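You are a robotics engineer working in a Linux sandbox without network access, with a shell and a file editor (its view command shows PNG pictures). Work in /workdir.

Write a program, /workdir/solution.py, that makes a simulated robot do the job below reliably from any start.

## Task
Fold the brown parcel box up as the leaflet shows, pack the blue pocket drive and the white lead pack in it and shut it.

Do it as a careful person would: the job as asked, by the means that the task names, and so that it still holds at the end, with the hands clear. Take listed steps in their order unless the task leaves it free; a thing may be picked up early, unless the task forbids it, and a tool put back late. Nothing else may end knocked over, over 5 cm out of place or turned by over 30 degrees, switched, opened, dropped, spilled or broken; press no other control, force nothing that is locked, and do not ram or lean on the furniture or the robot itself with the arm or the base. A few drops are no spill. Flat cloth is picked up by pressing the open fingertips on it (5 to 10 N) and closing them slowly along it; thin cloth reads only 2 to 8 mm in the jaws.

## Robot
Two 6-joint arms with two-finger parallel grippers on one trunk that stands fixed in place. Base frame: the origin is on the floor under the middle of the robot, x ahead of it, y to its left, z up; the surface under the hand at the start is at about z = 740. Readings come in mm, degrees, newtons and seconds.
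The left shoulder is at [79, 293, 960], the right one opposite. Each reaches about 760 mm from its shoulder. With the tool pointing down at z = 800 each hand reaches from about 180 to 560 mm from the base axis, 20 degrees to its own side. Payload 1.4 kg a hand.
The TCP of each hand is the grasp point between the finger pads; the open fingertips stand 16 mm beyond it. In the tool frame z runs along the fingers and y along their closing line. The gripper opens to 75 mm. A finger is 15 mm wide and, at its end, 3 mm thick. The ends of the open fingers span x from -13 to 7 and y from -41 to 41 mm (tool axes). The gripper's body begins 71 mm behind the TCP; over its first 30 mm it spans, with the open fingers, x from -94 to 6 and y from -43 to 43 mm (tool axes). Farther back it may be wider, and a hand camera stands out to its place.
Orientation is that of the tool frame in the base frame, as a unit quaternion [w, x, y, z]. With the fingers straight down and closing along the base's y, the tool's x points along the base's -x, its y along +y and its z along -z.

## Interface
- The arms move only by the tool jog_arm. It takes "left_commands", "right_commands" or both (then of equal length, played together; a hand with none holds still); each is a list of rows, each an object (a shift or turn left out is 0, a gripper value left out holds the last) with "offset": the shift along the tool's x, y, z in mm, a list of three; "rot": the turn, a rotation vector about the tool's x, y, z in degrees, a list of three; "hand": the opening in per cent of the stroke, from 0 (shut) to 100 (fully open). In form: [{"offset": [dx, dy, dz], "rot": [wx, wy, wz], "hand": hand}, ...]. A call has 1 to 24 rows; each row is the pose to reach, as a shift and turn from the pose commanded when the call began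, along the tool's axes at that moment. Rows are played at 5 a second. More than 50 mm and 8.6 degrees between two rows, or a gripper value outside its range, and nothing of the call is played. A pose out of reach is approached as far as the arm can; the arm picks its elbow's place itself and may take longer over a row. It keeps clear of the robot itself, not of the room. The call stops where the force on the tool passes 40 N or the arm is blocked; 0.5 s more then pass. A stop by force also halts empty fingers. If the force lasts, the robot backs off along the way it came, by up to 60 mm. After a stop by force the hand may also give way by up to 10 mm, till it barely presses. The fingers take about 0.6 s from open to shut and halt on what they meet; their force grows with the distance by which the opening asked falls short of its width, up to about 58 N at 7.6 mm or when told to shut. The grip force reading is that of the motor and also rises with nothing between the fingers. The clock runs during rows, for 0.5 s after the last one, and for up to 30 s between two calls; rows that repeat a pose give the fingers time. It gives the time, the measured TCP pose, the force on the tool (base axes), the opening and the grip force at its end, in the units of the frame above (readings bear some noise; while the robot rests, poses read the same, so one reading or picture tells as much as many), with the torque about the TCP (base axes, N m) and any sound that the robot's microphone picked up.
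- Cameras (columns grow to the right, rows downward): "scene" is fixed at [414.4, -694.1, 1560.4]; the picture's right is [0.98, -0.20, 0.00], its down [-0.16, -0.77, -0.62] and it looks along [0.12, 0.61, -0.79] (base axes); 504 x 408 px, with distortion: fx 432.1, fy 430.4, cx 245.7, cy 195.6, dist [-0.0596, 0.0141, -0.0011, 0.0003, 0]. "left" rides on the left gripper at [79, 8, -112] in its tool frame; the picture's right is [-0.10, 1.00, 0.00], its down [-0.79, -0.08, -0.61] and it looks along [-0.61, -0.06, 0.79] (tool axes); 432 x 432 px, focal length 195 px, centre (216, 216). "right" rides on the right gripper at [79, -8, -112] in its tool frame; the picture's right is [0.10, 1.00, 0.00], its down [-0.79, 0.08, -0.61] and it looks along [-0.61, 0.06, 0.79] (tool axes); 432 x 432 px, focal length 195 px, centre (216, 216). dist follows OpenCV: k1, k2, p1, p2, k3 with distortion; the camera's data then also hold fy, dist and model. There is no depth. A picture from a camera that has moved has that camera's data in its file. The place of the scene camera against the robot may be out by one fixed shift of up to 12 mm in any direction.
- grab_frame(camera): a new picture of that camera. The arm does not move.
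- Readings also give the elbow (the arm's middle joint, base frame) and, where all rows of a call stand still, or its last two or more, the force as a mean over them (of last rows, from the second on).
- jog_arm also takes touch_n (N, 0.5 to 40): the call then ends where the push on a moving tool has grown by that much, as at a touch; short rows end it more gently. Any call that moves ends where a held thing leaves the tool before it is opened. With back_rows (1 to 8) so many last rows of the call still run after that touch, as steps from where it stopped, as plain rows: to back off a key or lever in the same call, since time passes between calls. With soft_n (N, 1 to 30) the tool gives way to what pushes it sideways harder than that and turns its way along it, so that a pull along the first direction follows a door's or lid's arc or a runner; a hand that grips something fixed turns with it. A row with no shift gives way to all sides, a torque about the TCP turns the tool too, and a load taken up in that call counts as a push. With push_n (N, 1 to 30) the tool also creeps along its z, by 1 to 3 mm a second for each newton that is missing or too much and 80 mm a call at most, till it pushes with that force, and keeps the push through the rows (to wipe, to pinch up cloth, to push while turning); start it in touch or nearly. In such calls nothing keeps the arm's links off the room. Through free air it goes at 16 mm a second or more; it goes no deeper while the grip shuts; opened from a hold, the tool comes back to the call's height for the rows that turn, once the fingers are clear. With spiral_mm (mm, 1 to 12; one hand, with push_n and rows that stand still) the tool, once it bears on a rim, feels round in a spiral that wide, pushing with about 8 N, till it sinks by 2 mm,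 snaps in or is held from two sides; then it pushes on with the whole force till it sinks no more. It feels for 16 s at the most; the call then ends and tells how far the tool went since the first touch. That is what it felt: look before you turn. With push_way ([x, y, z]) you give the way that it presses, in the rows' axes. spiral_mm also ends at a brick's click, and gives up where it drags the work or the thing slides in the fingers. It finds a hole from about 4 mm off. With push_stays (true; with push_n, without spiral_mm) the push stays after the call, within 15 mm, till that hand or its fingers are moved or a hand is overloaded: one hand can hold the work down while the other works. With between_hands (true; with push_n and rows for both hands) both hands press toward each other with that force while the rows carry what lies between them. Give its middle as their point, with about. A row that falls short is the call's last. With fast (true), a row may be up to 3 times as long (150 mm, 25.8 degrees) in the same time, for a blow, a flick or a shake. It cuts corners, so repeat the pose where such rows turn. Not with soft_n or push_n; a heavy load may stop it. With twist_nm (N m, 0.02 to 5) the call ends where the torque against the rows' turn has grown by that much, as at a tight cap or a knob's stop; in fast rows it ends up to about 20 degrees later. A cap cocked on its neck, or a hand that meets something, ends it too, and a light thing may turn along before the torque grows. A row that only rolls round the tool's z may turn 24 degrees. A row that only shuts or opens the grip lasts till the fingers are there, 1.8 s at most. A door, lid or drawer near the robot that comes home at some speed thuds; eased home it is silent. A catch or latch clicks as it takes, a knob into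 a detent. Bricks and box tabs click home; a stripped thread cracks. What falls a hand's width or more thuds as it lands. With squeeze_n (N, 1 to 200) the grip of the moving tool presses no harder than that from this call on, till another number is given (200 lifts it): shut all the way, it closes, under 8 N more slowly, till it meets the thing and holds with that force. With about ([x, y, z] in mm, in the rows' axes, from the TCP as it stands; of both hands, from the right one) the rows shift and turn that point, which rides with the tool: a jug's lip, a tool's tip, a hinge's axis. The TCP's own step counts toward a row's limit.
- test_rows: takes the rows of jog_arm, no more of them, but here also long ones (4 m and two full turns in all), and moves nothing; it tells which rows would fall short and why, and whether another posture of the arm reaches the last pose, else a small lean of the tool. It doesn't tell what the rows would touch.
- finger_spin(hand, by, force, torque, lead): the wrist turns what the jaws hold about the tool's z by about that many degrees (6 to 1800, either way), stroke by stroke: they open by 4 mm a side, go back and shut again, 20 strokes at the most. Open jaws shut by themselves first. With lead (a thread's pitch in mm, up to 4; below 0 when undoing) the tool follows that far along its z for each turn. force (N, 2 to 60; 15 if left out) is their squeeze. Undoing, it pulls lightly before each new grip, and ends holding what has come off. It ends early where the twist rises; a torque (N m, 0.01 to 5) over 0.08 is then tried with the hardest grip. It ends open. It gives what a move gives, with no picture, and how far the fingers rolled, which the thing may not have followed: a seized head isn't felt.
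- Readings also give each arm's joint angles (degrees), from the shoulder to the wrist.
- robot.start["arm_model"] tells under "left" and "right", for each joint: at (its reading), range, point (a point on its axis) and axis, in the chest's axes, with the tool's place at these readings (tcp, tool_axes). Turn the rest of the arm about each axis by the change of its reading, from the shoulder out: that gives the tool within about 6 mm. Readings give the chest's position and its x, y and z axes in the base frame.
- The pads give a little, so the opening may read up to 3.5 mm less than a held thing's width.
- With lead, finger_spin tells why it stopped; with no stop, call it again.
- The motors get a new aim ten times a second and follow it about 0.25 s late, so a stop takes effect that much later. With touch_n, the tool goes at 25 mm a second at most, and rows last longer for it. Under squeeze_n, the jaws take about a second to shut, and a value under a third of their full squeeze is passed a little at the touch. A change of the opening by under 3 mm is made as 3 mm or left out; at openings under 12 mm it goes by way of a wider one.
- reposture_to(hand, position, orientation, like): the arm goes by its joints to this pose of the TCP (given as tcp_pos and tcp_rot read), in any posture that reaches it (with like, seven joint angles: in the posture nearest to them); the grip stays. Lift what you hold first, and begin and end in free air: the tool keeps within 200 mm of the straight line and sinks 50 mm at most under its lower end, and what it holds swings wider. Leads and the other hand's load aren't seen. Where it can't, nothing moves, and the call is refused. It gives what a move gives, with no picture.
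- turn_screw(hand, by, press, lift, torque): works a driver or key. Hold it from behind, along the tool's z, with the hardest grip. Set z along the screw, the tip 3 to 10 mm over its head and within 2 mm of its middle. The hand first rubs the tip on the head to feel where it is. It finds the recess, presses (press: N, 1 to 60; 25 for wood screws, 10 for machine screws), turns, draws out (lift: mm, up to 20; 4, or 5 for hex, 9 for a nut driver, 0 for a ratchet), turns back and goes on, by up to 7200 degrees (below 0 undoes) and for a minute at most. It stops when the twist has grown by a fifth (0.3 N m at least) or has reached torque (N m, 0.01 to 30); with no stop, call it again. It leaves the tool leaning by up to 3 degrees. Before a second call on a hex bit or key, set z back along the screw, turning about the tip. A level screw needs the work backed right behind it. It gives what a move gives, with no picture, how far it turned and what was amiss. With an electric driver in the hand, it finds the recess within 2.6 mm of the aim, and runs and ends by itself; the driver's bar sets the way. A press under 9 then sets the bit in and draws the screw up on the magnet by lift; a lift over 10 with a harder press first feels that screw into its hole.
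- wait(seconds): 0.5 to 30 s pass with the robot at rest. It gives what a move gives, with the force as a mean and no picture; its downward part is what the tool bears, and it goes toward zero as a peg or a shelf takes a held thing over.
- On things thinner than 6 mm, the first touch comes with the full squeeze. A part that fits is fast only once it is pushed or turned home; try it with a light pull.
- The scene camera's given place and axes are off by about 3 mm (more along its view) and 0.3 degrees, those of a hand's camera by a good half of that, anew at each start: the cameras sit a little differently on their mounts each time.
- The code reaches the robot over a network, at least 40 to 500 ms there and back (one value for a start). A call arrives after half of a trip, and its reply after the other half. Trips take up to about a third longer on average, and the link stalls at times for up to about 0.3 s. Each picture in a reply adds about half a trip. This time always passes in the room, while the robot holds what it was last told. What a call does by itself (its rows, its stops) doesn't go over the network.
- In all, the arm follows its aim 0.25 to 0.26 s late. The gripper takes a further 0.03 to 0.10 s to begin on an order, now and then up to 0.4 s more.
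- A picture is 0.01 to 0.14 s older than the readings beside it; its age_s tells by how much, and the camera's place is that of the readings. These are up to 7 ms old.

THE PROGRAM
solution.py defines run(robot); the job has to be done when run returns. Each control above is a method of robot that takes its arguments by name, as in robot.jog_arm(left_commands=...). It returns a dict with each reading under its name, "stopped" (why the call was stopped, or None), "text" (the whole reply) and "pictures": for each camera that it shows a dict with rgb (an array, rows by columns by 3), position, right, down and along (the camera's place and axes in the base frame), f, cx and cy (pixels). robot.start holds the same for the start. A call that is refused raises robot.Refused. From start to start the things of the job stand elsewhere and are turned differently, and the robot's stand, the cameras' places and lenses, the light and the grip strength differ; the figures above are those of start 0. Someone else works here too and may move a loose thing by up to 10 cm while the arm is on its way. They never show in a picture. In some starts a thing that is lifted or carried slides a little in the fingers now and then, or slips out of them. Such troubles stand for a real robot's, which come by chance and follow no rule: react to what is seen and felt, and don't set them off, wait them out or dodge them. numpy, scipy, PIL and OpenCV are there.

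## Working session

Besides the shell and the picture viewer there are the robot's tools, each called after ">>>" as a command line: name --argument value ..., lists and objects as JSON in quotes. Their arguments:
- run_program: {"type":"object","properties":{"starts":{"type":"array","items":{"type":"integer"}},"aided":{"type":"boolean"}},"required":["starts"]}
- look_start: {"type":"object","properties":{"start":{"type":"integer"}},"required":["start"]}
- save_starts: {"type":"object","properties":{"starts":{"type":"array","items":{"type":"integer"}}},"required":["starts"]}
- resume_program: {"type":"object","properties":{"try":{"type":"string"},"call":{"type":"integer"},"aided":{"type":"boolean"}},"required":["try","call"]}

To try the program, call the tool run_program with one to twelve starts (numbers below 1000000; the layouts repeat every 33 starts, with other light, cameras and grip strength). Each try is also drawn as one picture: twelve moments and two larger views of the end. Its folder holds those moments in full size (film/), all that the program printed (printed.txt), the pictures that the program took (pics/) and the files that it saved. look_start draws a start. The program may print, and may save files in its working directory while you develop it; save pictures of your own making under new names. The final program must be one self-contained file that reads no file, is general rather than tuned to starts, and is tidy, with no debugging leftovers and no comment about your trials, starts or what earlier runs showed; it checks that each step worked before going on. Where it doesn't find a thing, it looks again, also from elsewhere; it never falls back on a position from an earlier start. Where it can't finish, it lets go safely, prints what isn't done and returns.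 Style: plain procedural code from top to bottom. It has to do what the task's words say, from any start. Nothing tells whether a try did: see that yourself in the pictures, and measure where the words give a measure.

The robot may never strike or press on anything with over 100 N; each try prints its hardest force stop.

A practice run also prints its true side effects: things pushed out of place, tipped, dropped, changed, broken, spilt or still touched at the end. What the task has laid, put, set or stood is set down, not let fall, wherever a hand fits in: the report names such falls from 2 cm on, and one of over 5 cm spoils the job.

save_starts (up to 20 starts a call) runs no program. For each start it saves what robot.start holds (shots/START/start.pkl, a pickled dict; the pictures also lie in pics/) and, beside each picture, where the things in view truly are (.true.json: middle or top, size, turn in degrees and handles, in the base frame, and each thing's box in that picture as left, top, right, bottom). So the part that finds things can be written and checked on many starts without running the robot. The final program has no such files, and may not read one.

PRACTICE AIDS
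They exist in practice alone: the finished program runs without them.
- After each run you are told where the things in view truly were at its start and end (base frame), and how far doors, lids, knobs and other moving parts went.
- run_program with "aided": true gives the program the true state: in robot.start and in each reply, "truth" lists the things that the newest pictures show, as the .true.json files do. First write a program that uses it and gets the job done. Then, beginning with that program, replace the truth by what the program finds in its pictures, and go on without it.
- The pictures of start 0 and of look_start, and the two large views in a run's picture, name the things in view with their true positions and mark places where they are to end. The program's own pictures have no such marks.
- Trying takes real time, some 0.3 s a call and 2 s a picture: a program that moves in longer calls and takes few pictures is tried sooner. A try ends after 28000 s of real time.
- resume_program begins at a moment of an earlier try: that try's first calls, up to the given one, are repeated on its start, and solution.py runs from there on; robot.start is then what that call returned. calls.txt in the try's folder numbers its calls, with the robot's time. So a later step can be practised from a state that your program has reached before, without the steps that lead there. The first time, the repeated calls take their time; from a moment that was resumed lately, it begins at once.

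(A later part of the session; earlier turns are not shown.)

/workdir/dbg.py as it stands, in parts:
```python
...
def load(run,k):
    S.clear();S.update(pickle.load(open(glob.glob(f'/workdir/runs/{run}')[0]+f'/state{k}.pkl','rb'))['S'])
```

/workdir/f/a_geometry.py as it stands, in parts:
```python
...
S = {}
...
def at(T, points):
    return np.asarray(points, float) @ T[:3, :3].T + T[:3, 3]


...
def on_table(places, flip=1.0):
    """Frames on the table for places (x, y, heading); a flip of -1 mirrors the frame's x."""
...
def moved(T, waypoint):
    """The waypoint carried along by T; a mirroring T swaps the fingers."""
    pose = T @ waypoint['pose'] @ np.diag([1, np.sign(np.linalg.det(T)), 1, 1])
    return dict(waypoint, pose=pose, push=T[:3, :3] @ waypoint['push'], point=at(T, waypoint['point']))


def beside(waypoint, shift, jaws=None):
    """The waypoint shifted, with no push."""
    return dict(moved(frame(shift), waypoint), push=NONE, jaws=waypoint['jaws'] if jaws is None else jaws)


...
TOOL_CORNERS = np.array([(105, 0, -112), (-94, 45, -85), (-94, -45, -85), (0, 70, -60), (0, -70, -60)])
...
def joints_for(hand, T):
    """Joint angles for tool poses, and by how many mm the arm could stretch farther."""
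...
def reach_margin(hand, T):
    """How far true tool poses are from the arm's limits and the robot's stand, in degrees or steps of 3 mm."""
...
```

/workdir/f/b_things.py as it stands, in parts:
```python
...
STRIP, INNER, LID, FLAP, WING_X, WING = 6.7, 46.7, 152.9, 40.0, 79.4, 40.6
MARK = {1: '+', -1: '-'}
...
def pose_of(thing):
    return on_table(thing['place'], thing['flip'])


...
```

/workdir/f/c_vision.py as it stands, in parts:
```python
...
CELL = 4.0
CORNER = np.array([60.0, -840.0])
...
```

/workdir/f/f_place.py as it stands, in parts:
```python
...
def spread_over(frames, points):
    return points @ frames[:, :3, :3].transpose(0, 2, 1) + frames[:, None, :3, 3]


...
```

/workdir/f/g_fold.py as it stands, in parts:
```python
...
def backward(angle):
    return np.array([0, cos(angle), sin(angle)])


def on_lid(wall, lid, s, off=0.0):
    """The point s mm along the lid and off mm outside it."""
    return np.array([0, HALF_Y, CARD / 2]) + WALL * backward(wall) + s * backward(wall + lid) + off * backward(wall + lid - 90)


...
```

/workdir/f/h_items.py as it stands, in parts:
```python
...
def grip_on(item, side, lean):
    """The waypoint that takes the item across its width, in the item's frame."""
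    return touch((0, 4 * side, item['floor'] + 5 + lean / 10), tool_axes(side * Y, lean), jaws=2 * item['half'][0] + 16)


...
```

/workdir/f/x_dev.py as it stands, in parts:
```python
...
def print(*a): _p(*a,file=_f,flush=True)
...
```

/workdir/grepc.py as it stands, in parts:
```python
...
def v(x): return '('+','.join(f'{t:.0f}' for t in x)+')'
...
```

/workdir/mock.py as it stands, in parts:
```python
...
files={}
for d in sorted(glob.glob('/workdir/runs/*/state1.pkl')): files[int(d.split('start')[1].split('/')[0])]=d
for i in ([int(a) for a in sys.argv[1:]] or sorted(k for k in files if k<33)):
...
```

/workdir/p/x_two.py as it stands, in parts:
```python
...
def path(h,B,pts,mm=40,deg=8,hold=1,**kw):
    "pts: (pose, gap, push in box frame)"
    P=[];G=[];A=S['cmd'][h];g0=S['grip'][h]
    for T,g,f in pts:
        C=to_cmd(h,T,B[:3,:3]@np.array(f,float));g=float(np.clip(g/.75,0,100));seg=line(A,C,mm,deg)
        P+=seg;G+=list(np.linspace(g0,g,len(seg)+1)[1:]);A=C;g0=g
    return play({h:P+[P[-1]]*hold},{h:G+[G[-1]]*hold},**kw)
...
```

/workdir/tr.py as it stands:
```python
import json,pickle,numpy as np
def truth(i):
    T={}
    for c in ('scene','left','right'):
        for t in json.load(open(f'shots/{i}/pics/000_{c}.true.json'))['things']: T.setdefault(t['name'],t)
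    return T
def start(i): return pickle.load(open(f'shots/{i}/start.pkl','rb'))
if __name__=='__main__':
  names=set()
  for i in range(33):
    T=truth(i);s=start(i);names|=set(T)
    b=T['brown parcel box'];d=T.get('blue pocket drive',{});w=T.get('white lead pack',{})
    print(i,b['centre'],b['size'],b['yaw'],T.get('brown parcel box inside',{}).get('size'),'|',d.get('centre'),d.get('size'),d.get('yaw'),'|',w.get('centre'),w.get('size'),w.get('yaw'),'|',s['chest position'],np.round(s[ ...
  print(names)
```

```bash
cd /workdir; cat > t10.py <<'E'
from tr import *
import os
for i in range(33):
    try: T=truth(i)
    except Exception as e: print(i,'no');continue
    s=''
    for n,t in T.items():
        if n.startswith('brown parcel box ') : continue
        if 'centre' in t: s+=f" {n[:9]}{[round(v) for v in t['centre'][:2]]}y{t.get('yaw',0):.0f}"+(f"s{[round(v) for v in t['size']]}" if i==0 else '')
    print(i,s)
E
python3 t10.py; cat dbg.py
```

```text
0  brown par[527, -114]y167s[168, 163, 3] blue pock[673, 95]y-155s[98, 54, 17] white lea[490, 202]y-130s[100, 50, 20]
1  brown par[473, -213]y170 blue pock[705, 28]y-50 white lea[517, 82]y52
2  brown par[328, -24]y-169 blue pock[448, 198]y-48 white lea[317, 272]y179
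3  brown par[530, -216]y19 blue pock[510, 257]y-13 white lea[362, 261]y112
4  brown par[347, -66]y-164 blue pock[453, 267]y-146 white lea[325, 302]y-8
5  brown par[442, -165]y154 blue pock[371, 81]y-137 white lea[378, 275]y163
6  brown par[520, -166]y171 blue pock[534, 242]y31 white lea[428, 55]y-154
7  brown par[483, -44]y-172 blue pock[561, 262]y-153 white lea[374, 235]y-160
8  brown par[466, -115]y-4 blue pock[597, 238]y-138 white lea[364, 299]y-27
9  brown par[359, -65]y160 blue pock[517, 286]y154 white lea[339, 220]y83
10  brown par[363, -204]y-156 blue pock[548, 67]y-38 white lea[427, 190]y-90
11  brown par[446, -127]y169 blue pock[652, 154]y-128 white lea[486, 143]y-146
12  brown par[481, -172]y-180 blue pock[595, 264]y-133 white lea[401, 112]y152
13  brown par[508, -79]y150 blue pock[599, 201]y130 white lea[467, 229]y126
14  brown par[457, -95]y-170 blue pock[451, 251]y68 white lea[299, 215]y-19
15  brown par[451, -101]y128 blue pock[459, 199]y-170 white lea[337, 193]y135
16  brown par[525, -115]y171 blue pock[685, 164]y-99 white lea[571, 231]y82
17  brown par[504, -128]y-156 blue pock[554, 176]y101 white lea[464, 203]y-100
18  brown par[501, -174]y179 blue pock[547, 110]y-161 white lea[339, 83]y-26
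19  brown par[395, 33]y153 blue pock[544, 285]y-98 white lea[310, 284]y73
20  brown par[347, -20]y-170 blue pock[370, 213]y14 white lea[261, 299]y100
21  brown par[362, -195]y-169 blue pock[573, 36]y-12 white lea[435, 114]y129
22  brown par[479, -118]y-150 blue pock[664, 227]y-12 white lea[643, 78]y-112
23  brown par[448, -139]y173 blue pock[579, 123]y-97 white lea[355, 197]y89
24  brown par[478, -90]y146 blue pock[496, 194]y-133 white lea[371, 123]y-102
25  brown par[512, -196]y180 blue pock[536, 103]y95 white lea[426, 194]y-101
26  brown par[415, -285]y168 blue pock[585, -8]y94 white lea[449, -2]y145
27  brown par[493, -227]y173 blue pock[614, 74]y-64 white lea[349, 182]y155
28  brown par[466, -33]y-157 blue pock[509, 269]y-119 white lea[373, 348]y14
29  brown par[457, -164]y-152 blue pock[488, 108]y-31 white lea[350, 128]y21
30  brown par[364, -170]y172 blue pock[512, 75]y-79 white lea[417, 129]y95
31  brown par[442, -123]y-147 blue pock[456, 182]y124 white lea[342, 141]y-100
32  brown par[420, -70]y153 blue pock[506, 234]y83 white lea[402, 276]y-105
import sys,glob,pickle,os,time
for f in sorted(glob.glob('/workdir/f/*.py')):
    if '/x_' not in f: exec(compile(open(f).read(),f,'exec'))
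np.set_printoptions(suppress=True,linewidth=200,precision=1)
def load(run,k):
    S.clear();S.update(pickle.load(open(glob.glob(f'/workdir/runs/{run}')[0]+f'/state{k}.pkl','rb'))['S'])
```

```bash
cd /workdir; ls runs | tail -14; ls runs/075_start54* ; cat > t11.py <<'E'
exec(open('dbg.py').read())
files={}
for d in sorted(glob.glob('/workdir/runs/*/state1.pkl')): files[int(d.split('start')[1].split('/')[0])]=d
print(sorted(files), len({k%33 for k in files}))
ims=[]
for i in [54,46,47,50,55,49,33,34]:
    S.clear();S.update(pickle.load(open(files[i],'rb'))['S'])
    im=np.zeros(S['room'].shape+(3,),np.uint8)
    im[S['room']>0]=(90,90,90);im[S['footing']>0]=(200,200,200)
    for it in S['items']+[S['box']]:
        for p in at(pose_of(it),it['points']):
            c=((p[:2]-CORNER)/CELL).astype(int);im[c[0],c[1]]=(255,0,0)
    for x in range(100,900,100): im[int((x-60)/4),::4]=(0,0,255)
    for y in range(-800,600,100): im[::4,int((y+840)/4)]=(0,0,255)
    im=im[::-1,::-1].copy();cv2.putText(im,str(i),(5,20),0,.7,(0,255,0),2);ims.append(im)
cv2.imwrite('v/room.png',np.vstack([np.hstack(ims[:4]),np.hstack(ims[4:])]))
E
python3 t11.py
```

```text
074_start53
074_start55
075_start37
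075_start46
075_start47
075_start48
075_start50
075_start51
075_start52
075_start54
075_start55
075_start56
075_start57
075_start59
calls.pkl
calls.txt
film
film.png
looks.pkl
out.txt
pics
printed.txt
shots.pkl
solution.py
state0.pkl
state1.pkl
state2.pkl
state3.pkl
state4.pkl
state5.pkl
state6.pkl
state7.pkl
state8.pkl
[0, 2, 3, 14, 16, 20, 22, 26, 33, 34, 35, 37, 38, 39, 40, 41, 42, 43, 44, 45, 47, 48, 49, 50, 51, 52, 53, 54, 55, 56, 57, 58, 59] 26Traceback (most recent call last):
  File "/workdir/t11.py", line 7, in <module>
    S.clear();S.update(pickle.load(open(files[i],'rb'))['S'])
                                        ~~~~~^^^
KeyError: 46
```

View /workdir/v/room.png

```text
The path /workdir/v/room.png does not exist. Please provide a valid path.
```

```bash
cd /workdir; sed -i 's/\[54,46,47,50,55,49,33,34\]/[54,45,47,50,55,49,33,34]/' t11.py; python3 t11.py; ls runs/075_start54/pics | head -40
```

```text
[0, 2, 3, 14, 16, 20, 22, 26, 33, 34, 35, 37, 38, 39, 40, 41, 42, 43, 44, 45, 47, 48, 49, 50, 51, 52, 53, 54, 55, 56, 57, 58, 59] 26
000_left.json
000_left.png
000_right.json
000_right.png
000_scene.json
000_scene.png
001_scene.json
001_scene.png
005_right.json
005_right.png
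008_right.json
008_right.png
010_right.json
010_right.png
013_right.json
013_right.png
015_right.json
015_right.png
020_right.json
020_right.png
023_right.json
023_right.png
026_right.json
026_right.png
032_left.json
032_left.png
035_left.json
035_left.png
037_left.json
037_left.png
040_left.json
040_left.png
042_left.json
042_left.png
046_left.json
046_left.png
049_left.json
049_left.png
051_left.json
051_left.png
```

View /workdir/v/room.png

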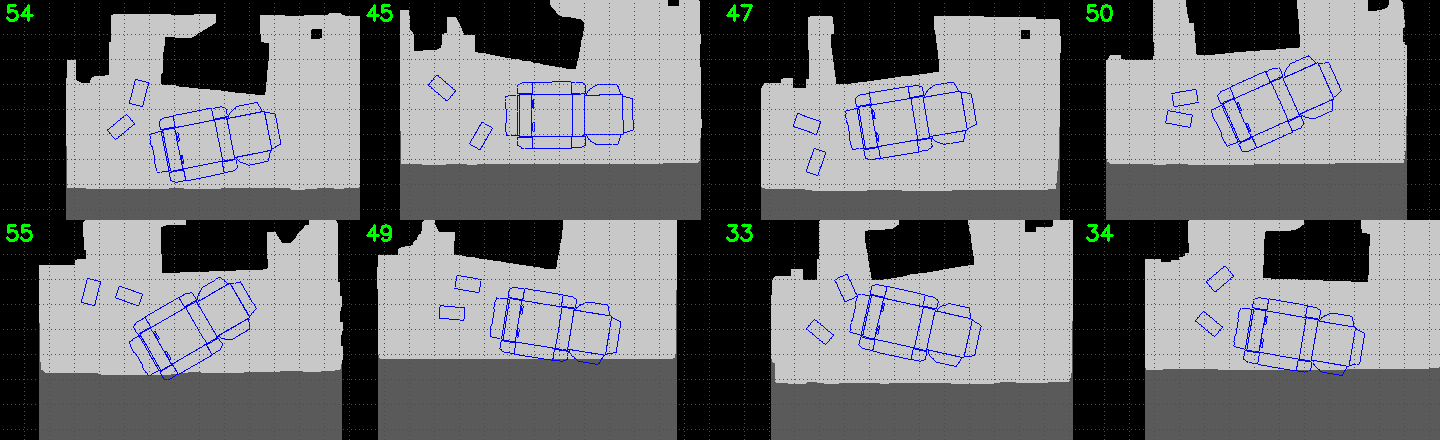

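View /workdir/runs/075_start54/film.png

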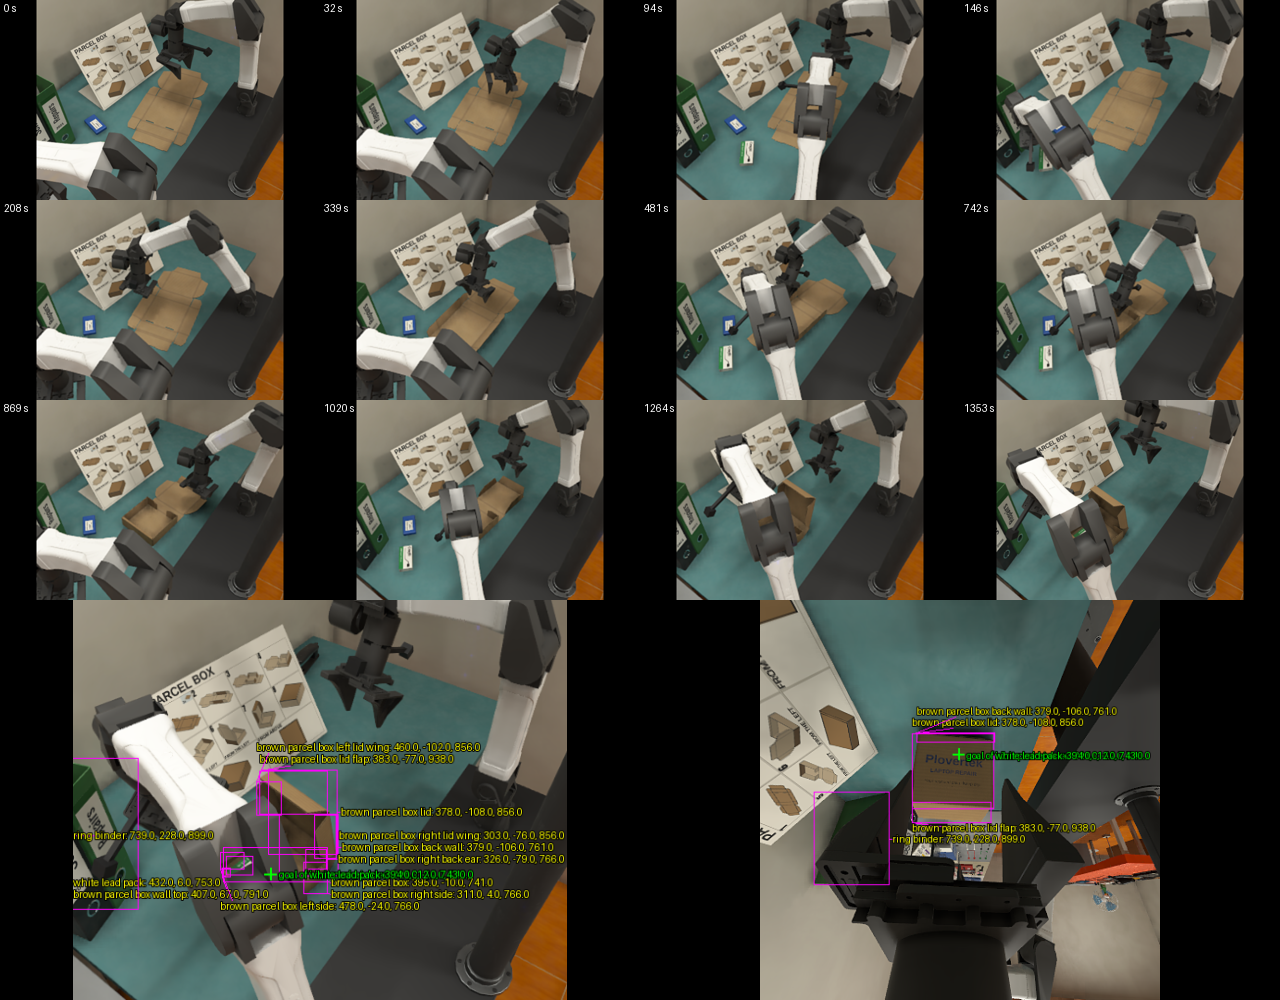

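```bash
cd /workdir; cat > t12.py <<'E'
exec(open('dbg.py').read())
load('075_start47',7)
for item in S['items']:
  print(item['name'],item['place'])
  for lean in (28,20,10,0,-10):
    for side in MARK:
        grip = moved(pose_of(item), grip_on(item, side, lean))
        poses = np.array([beside(grip, z * Z)['pose'] for z in (0, 80)])
        print(lean,side,reach_margin('left',poses),joints_for('left',poses[0])[0],spread_over(poses,TOOL_CORNERS)[...,0].min())
E
python3 t12.py; cat so2.py; python3 so2.py 075_start47 | tail -12; python3 so2.py 075_start46 | tail
```

```text
lead pack [292. 216.  70.]
28 1 [-6.6 -6.6] [-19.9   7.  161.8 -16.8   0.1   0.1] 142.16535376955406
28 -1 [-63.6 -63.5] [ -19.9   33.5  118.1   56.4   -0.  -179.9] 249.42227960154108
20 1 [-3.4 -3.4] [-19.9  10.2 153.4  -3.6   0.    0.1] 151.73642256861578
20 -1 [-63.7 -63.5] [ -19.9   26.7  127.3   46.    -0.  -179.9] 232.47361616079968
10 1 [1.8 1.8] [-19.9  16.6 142.6  10.9   0.    0.1] 167.40972242063856
10 -1 [-63.8 -63.5] [ -19.9   19.1  138.6   32.3   -0.  -179.9] 212.63572242714184
0 1 [8.3 8.3] [-19.9  24.4 131.5  24.1  -0.    0.1] 186.75442647207979
0 -1 [-63.8 -63.6] [ -19.9   13.   149.6   17.3   -0.  -179.9] 194.8558355420718
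-10 1 [15.7 15.7] [-19.9  33.1 120.3  36.7  -0.    0.1] 209.18275567923013
-10 -1 [-63.9 -63.7] [ -19.9    9.7  160.4   -0.1    0.  -179.9] 179.6741883715344
pocket drive [444. 252. 160.]
28 1 [31.4 31.5] [-15.   38.5 106.1  32.8 -27.9 -84.4] 363.74425481444234
28 -1 [7.9 7.8] [  0.3  45.6  93.   51.9  26.1 112.7] 391.818641022773
20 1 [35.  35.1] [-11.2  38.3 105.2  33.4 -19.8 -80.6] 366.9989433957503
20 -1 [12.7 12.6] [ -3.2  42.5  97.5  46.1  19.1 107.8] 385.64983201974735
10 1 [39.3 34.6] [ -6.4  39.5 102.9  35.3  -9.7 -76.2] 371.32923443459936
10 -1 [18.  17.9] [ -7.8  40.1 101.7  40.3   9.8 102.4] 378.4294291901599
0 1 [40.8 31.8] [ -1.9  42.2  99.3  38.5  -0.  -71.9] 375.82737554177356
0 -1 [22.8 22.7] [-12.6  39.4 104.5  36.1  -0.   97.4] 371.95807959537433
-10 1 [36.1 27.9] [  2.2  46.4  94.4  43.    9.2 -67.5] 380.3566929759009
-10 -1 [27.4 27.2] [-17.2  40.4 105.9  33.2 -10.   92.8] 366.432411918167
# so2.py RUNPREFIX [from step]: shorter: only stage headers, troubles and the last look before each
import sys,glob,re
k0=int(sys.argv[2]) if sys.argv[2:] else 99
for d in sorted(glob.glob(f'runs/{sys.argv[1]}*')):
    print('##',d[5:]);out=[];k=0;cnt=0
    for l in open(d+'/out.txt'):
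        l=l.rstrip();m=re.match(r'(\d+) t(\d+) look \[(.*?)\] err \[(.*?)\] ?(.*)',l)
        if l.startswith('calibrated') or l.startswith('== 0') or l.startswith('real') or 'left the tool' in l and '!!' in l: continue
        if l.startswith('=='):
            k=int(l.split()[1]);w=l.split();out.append(f' |{k}@{w[4]},t{float(w[6]):.0f}');continue
        if m:
            e=max(abs(float(x)) for x in m[4].split());p=','.join(m[3].split())
            if k>=k0 or e>4: out.append(f"{m[1]}[{p}]{'E%.0f'%e if e>2.5 else ''} {m[5]}".rstrip()+';')
        elif '!!' in l:
            m=re.match(r"\s*!! (\d+) \['(.*?)'.*?\] \[(.*)",l);t=re.sub(r"the force on the tool passed its limit at 40 N.*","40N",m[3])
            out.append(f"!{m[1]} {m[2].split(':')[0]} {t[1:70]}".replace("stopped in ","").replace(" hand","").replace("heard: ",""))
        elif '40 N' in l: continue
        else: out.append('\n'+l[:230]+'\n')
    print(re.sub(r'\n\s*\n','\n',' '.join(out)).strip())
## 075_start47
|1@49,t114  |2@49,t114  |3@144,t367  |4@216,t501 
LIFTS {'A': [5, 7], 'B': [6, 6], 'C': [6, 7], 'D': [0, 0], 'E': [4, 4]}
 !315 lock click, click']  |5@330,t745  |6@413,t934  |7@429,t971 
Packing the lead pack: the lead pack cannot be reached.
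Packing the lead pack: the lead pack cannot be reached.
Packing the lead pack: the lead pack cannot be reached.
Packing the lead pack: the lead pack cannot be reached.
Packing the lead pack: the lead pack cannot be reached.
FAILED Packing the lead pack did not work B30 be+:92 be-:93 fl48 F89 fe+:90 fe-:90 I91 s+:89 s-:89 T88 w+:91 w-:91
## 075_start46
!26 travel left out of reach, approached as far as the arm can: row 11 (row 
Calibrating the arms: a pose was out of reach.
 !28 back_off left out of reach, approached as far as the arm can: row 1 (row  !30 rise left out of reach, approached as far as the arm can: row 1 (row  
Calibrating the arms: a pose was out of reach.
 !31 back_off left out of reach, approached as far as the arm can: row 1 (row  !33 rise left out of reach, approached as far as the arm can: row 1 (row  
Calibrating the arms: a pose was out of reach.
 !34 back_off left out of reach, approached as far as the arm can: row 1 (row  
FAILED Calibrating the arms did not work
```

```bash
cd /workdir; grep '!!' runs/075_start46/out.txt | cut -c1-330; sed -n '25,36p' runs/075_start46/calls.txt | cut -c1-200; python3 - <<'E'
import pickle,numpy as np
np.set_printoptions(suppress=True,precision=0)
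C=pickle.load(open('runs/075_start46/calls.pkl','rb'))
exec(open('dbg.py').read())
for c in C[-12:]:
    print(c['n'],c['who'][:2],{h:at(on_table(c['place']),t[0]) for h,t in c['tips'].items()})
E
```

```text
  !! 26 ['travel:634', 'calibrate:801'] ['left hand out of reach, approached as far as the arm can: row 11 (row 11: the arm would meet the other arm; short by 15.0 mm and 2.0 degrees)']
  !! 28 ['back_off:682', 'look_around:1770'] ['left hand out of reach, approached as far as the arm can: row 1 (row 1: the arm would meet the other arm; short by 12.0 mm and 2.0 degrees)']
  !! 30 ['rise:658', 'park:669'] ['left hand out of reach, approached as far as the arm can: row 1 (row 1: the arm would meet the other arm; short by 25.0 mm and 0.0 degrees)']
  !! 31 ['back_off:682', 'look_around:1770'] ['left hand out of reach, approached as far as the arm can: row 1 (row 1: the arm would meet the other arm; short by 24.0 mm and 0.0 degrees)']
  !! 33 ['rise:658', 'park:669'] ['left hand out of reach, approached as far as the arm can: row 1 (row 1: the arm would meet the other arm; short by 23.0 mm and 0.0 degrees)']
  !! 34 ['back_off:682', 'look_around:1770'] ['left hand out of reach, approached as far as the arm can: row 1 (row 1: the arm would meet the other arm; short by 24.0 mm and 0.0 degrees)']
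25 63.9 s grab_frame
26 68.1 s jog_arm
27 69.2 s reposture_to
28 70.2 s jog_arm
29 70.8 s grab_frame
30 72.6 s jog_arm
31 74.1 s jog_arm
32 74.7 s grab_frame
33 76.5 s jog_arm
34 77.8 s jog_arm
18 ['travel:634', 'calibrate:801'] {'right': array([485.9,  10.2, 857.7])}
20 ['travel:634', 'park:670'] {'right': array([ 333.2, -353.3,  924.4])}
21 ['travel:634', 'park:670'] {'right': array([ 300.4, -381.4,  929.3])}
22 ['travel:634', 'calibrate:801'] {'left': array([460.7, -68.2, 870.5])}
24 ['travel:634', 'calibrate:801'] {'left': array([507.1,  98. , 833.5])}
26 ['travel:634', 'calibrate:801'] {'left': array([ 378.9, -222.5,  825.3])}
27 ['anchor:612', 'travel:634'] {}
28 ['back_off:682', 'look_around:1770'] {'left': array([ 378.6, -223.8,  826.3])}
30 ['rise:658', 'park:669'] {'left': array([ 378.6, -223.9,  826.4])}
31 ['back_off:682', 'look_around:1770'] {'left': array([ 378.6, -223.9,  826.4])}
33 ['rise:658', 'park:669'] {'left': array([ 378.6, -223.9,  826.4])}
34 ['back_off:682', 'look_around:1770'] {'left': array([ 378.6, -223.9,  826.4])}
```

```bash
cd /workdir; cat grepc.py; cat > t13.py <<'E'
exec(open('dbg.py').read())
for d in sorted(glob.glob('runs/07[45]*')):
    C=pickle.load(open(d+'/calls.pkl','rb'))
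    if not os.path.exists(d+'/state8.pkl'): continue
    st=pickle.load(open(d+'/state8.pkl','rb'));n0=st['n'];fh,bh=st['S']['front hand'],st['S']['back hand']
    C=[c for c in C if c['n']>n0 and c['who'][0].startswith('act')]
    for i,c in enumerate(C):
        if len(c['tips'])==2:
            p=C[i-1];q=C[i-2];A=p['A'];lid=A['back']+A['lid']
            cre=on_lid(A['back'],A['lid'],LID);t=p['tips'][fh][0];v=t-cre
            want=lambda l,f: on_lid(90.5, l - 90.5, LID) + 28 * backward(l + f) + 3.5 * backward(l + f - 90)
            print(d[5:],p['n'],'set',round(q['A']['flap']),'l0 %.0f/%.0f'%(q['A']['back'],q['A']['back']+q['A']['lid']),'| B%.0f l%.0f fl%.0f'%(A['back'],lid,A['flap']),'err',(t-want(150,118))[1:],'s%.0f off%.0f'%(v@backward(lid+A['flap']),v@backward(lid+A['flap']-90)),'F',p['tips'][fh][1][1:].round(),'| B%.0f l%.0f fl%.0f'%(c['A']['back'],c['A']['back']+c['A']['lid'],c['A']['flap']),'err',(c['tips'][fh][0]-want(169,118))[1:],'end',[round(C[min(i+3,len(C)-1)]['A'][k],1) for k in('back','lid','flap')])
E
python3 t13.py
```

```text
# grepc.py RUNGLOB who-substring keys...
import sys,glob,pickle,numpy as np
def v(x): return '('+','.join(f'{t:.0f}' for t in x)+')'
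for d in sorted(glob.glob(f"runs/{sys.argv[1]}*")):
    print(d[5:]);k=0
    for c in pickle.load(open(d+'/calls.pkl','rb')):
        if any(c['who'][0].startswith(w) and '<'.join(c['who']).find(sys.argv[2].split('<')[-1])>=0 for w in sys.argv[2].split('<')[0].split(',')):
            k+=1
            if k<=int(sys.argv[3]): print(' ',c['n'],c['who'][0],' '.join(f"{h[0]}{v(t[0])} F{v(t[1])} g{t[2]:.0f}" for h,t in c['tips'].items()),'/'.join(f"{c['A'].get(k,0):.0f}" for k in sys.argv[4:]),'click' if 'click' in str(c['odd']) else '','STOP' if 'limit' in str(c['odd']) else '')
074_start33 539 set 53 l0 90/146 | B90 l147 fl78 err [-16.2   7.1] s38 off-3 F [-0.  1.] | B90 l166 fl77 err [-16.2   3.9] end [49.8, 45.0, 52.7]
074_start33 559 set 53 l0 84/150 | B84 l150 fl108 err [7.  7.9] s19 off-1 F [-4.  2.] | B86 l165 fl121 err [ 9.5 14.4] end [87.3, 90.1, 89.1]
074_start39 468 set 44 l0 91/148 | B89 l150 fl70 err [-15.7   6.6] s29 off-2 F [-2.  3.] | B88 l169 fl69 err [-15.8   2.5] end [49.8, 47.2, 38.8]
074_start39 488 set 39 l0 84/151 | B84 l151 fl116 err [8.  7.4] s17 off-0 F [-8.  1.] | B86 l167 fl136 err [11.5 14.6] end [87.3, 90.8, 88.5]
074_start42 427 set 45 l0 91/148 | B84 l152 fl113 err [8.5 5.4] s18 off-2 F [-6.  0.] | B86 l167 fl128 err [12.  11.9] end [87.3, 91.7, 87.8]
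074_start43 533 set 45 l0 91/148 | B89 l150 fl72 err [-15.9   7.1] s31 off-2 F [-2.  1.] | B87 l168 fl69 err [-15.8   4.5] end [49.5, 47.6, 40.3]
074_start43 553 set 40 l0 84/151 | B84 l152 fl101 err [7.4 9.5] s13 off-4 F [-7.  3.] | B86 l168 fl116 err [ 9.7 13.4] end [87.8, 91.2, 88.4]
074_start44 458 set 55 l0 90/150 | B87 l151 fl117 err [8.2 8.2] s17 off-3 F [-6.  1.] | B86 l168 fl133 err [11.1 13.4] end [88.7, 90.9, 88.9]
074_start53 505 set 46 l0 91/148 | B84 l152 fl107 err [6.4 8.6] s15 off-1 F [-6.  2.] | B86 l168 fl127 err [ 9.9 12.9] end [87.3, 90.7, 88.5]
075_start37 498 set 46 l0 91/149 | B84 l152 fl104 err [ 7.1 10. ] s12 off-3 F [-9.  2.] | B86 l168 fl123 err [ 9.1 13. ] end [87.4, 91.6, 87.9]
075_start48 479 set 43 l0 91/147 | B84 l150 fl107 err [7.2 8.4] s18 off-2 F [-6.  2.] | B86 l167 fl129 err [ 9.8 14.2] end [87.3, 91.8, 87.7]
075_start50 508 set 44 l0 91/149 | B84 l153 fl93 err [ 7.2 12.7] s7 off-4 F [-10.   4.] | B86 l166 fl74 err [ 9.8 27.6] end [50.2, 47.9, 38.2]
075_start50 528 set 38 l0 84/151 | B84 l153 fl91 err [ 7.8 13.2] s5 off-5 F [-8.  4.] | B90 l172 fl51 err [16.  22.1] end [50.8, 49.9, 39.0]
075_start50 548 set 39 l0 84/151 | B84 l153 fl96 err [ 7.5 11.3] s7 off-5 F [-8.  2.] | B86 l166 fl74 err [10.7 28.6] end [51.1, 50.7, 40.5]
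075_start50 568 set 41 l0 84/152 | B84 l154 fl92 err [ 6.8 11.2] s5 off-5 F [-9.  3.] | B86 l166 fl74 err [10.1 27.9] end [51.2, 51.2, 41.1]
075_start51 522 set 48 l0 91/149 | B84 l152 fl104 err [6.5 8.6] s14 off-3 F [-7.  1.] | B86 l169 fl116 err [ 8.  11.2] end [88.1, 92.0, 87.8]
075_start52 509 set 53 l0 90/148 | B90 l148 fl122 err [7.6 8.2] s24 off-0 F [-3.  1.] | B86 l166 fl130 err [10.7 13.6] end [87.2, 89.6, 89.4]
075_start54 519 set 48 l0 91/142 | B91 l136 fl86 err [4.6 2.7] s53 off-25 F [-6. -1.] | B91 l150 fl108 err [7.9 8.3] end [49.1, 39.7, 58.2]
075_start54 543 set 58 l0 83/146 | B83 l147 fl122 err [6.8 6.4] s28 off8 F [-4.  1.] | B86 l164 fl134 err [ 9.8 13.6] end [50.3, 46.4, 58.0]
075_start54 564 set 92 l0 92/141 | B57 l105 fl92 err [6.5 4.1] s138 off-47 F [-1. -1.] | B57 l105 fl92 err [11.4 13.8] end [39.8, 39.4, 72.7]
075_start54 603 set 73 l0 84/149 | B84 l149 fl109 err [5.6 4.5] s26 off1 F [-3.  0.] | B86 l164 fl116 err [7.2 9.3] end [51.7, 47.8, 59.6]
075_start55 595 set 53 l0 91/148 | B88 l150 fl113 err [8.3 8.9] s20 off-3 F [-6.  1.] | B86 l168 fl120 err [ 9.5 12.9] end [87.1, 88.5, 90.0]
075_start56 588 set 54 l0 91/149 | B90 l150 fl123 err [7.3 7.2] s21 off-1 F [-4.  0.] | B86 l168 fl134 err [10.5 12.7] end [87.3, 90.8, 88.5]
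075_start57 537 set 54 l0 90/148 | B88 l149 fl116 err [6.9 9.9] s20 off-1 F [-4.  1.] | B86 l168 fl128 err [ 9.7 13.9] end [87.2, 90.0, 89.1]
075_start59 542 set 53 l0 90/148 | B88 l150 fl119 err [7.6 7.6] s21 off-1 F [-4. -0.] | B86 l167 fl127 err [ 9.  12.2] end [87.2, 90.3, 88.9]
```

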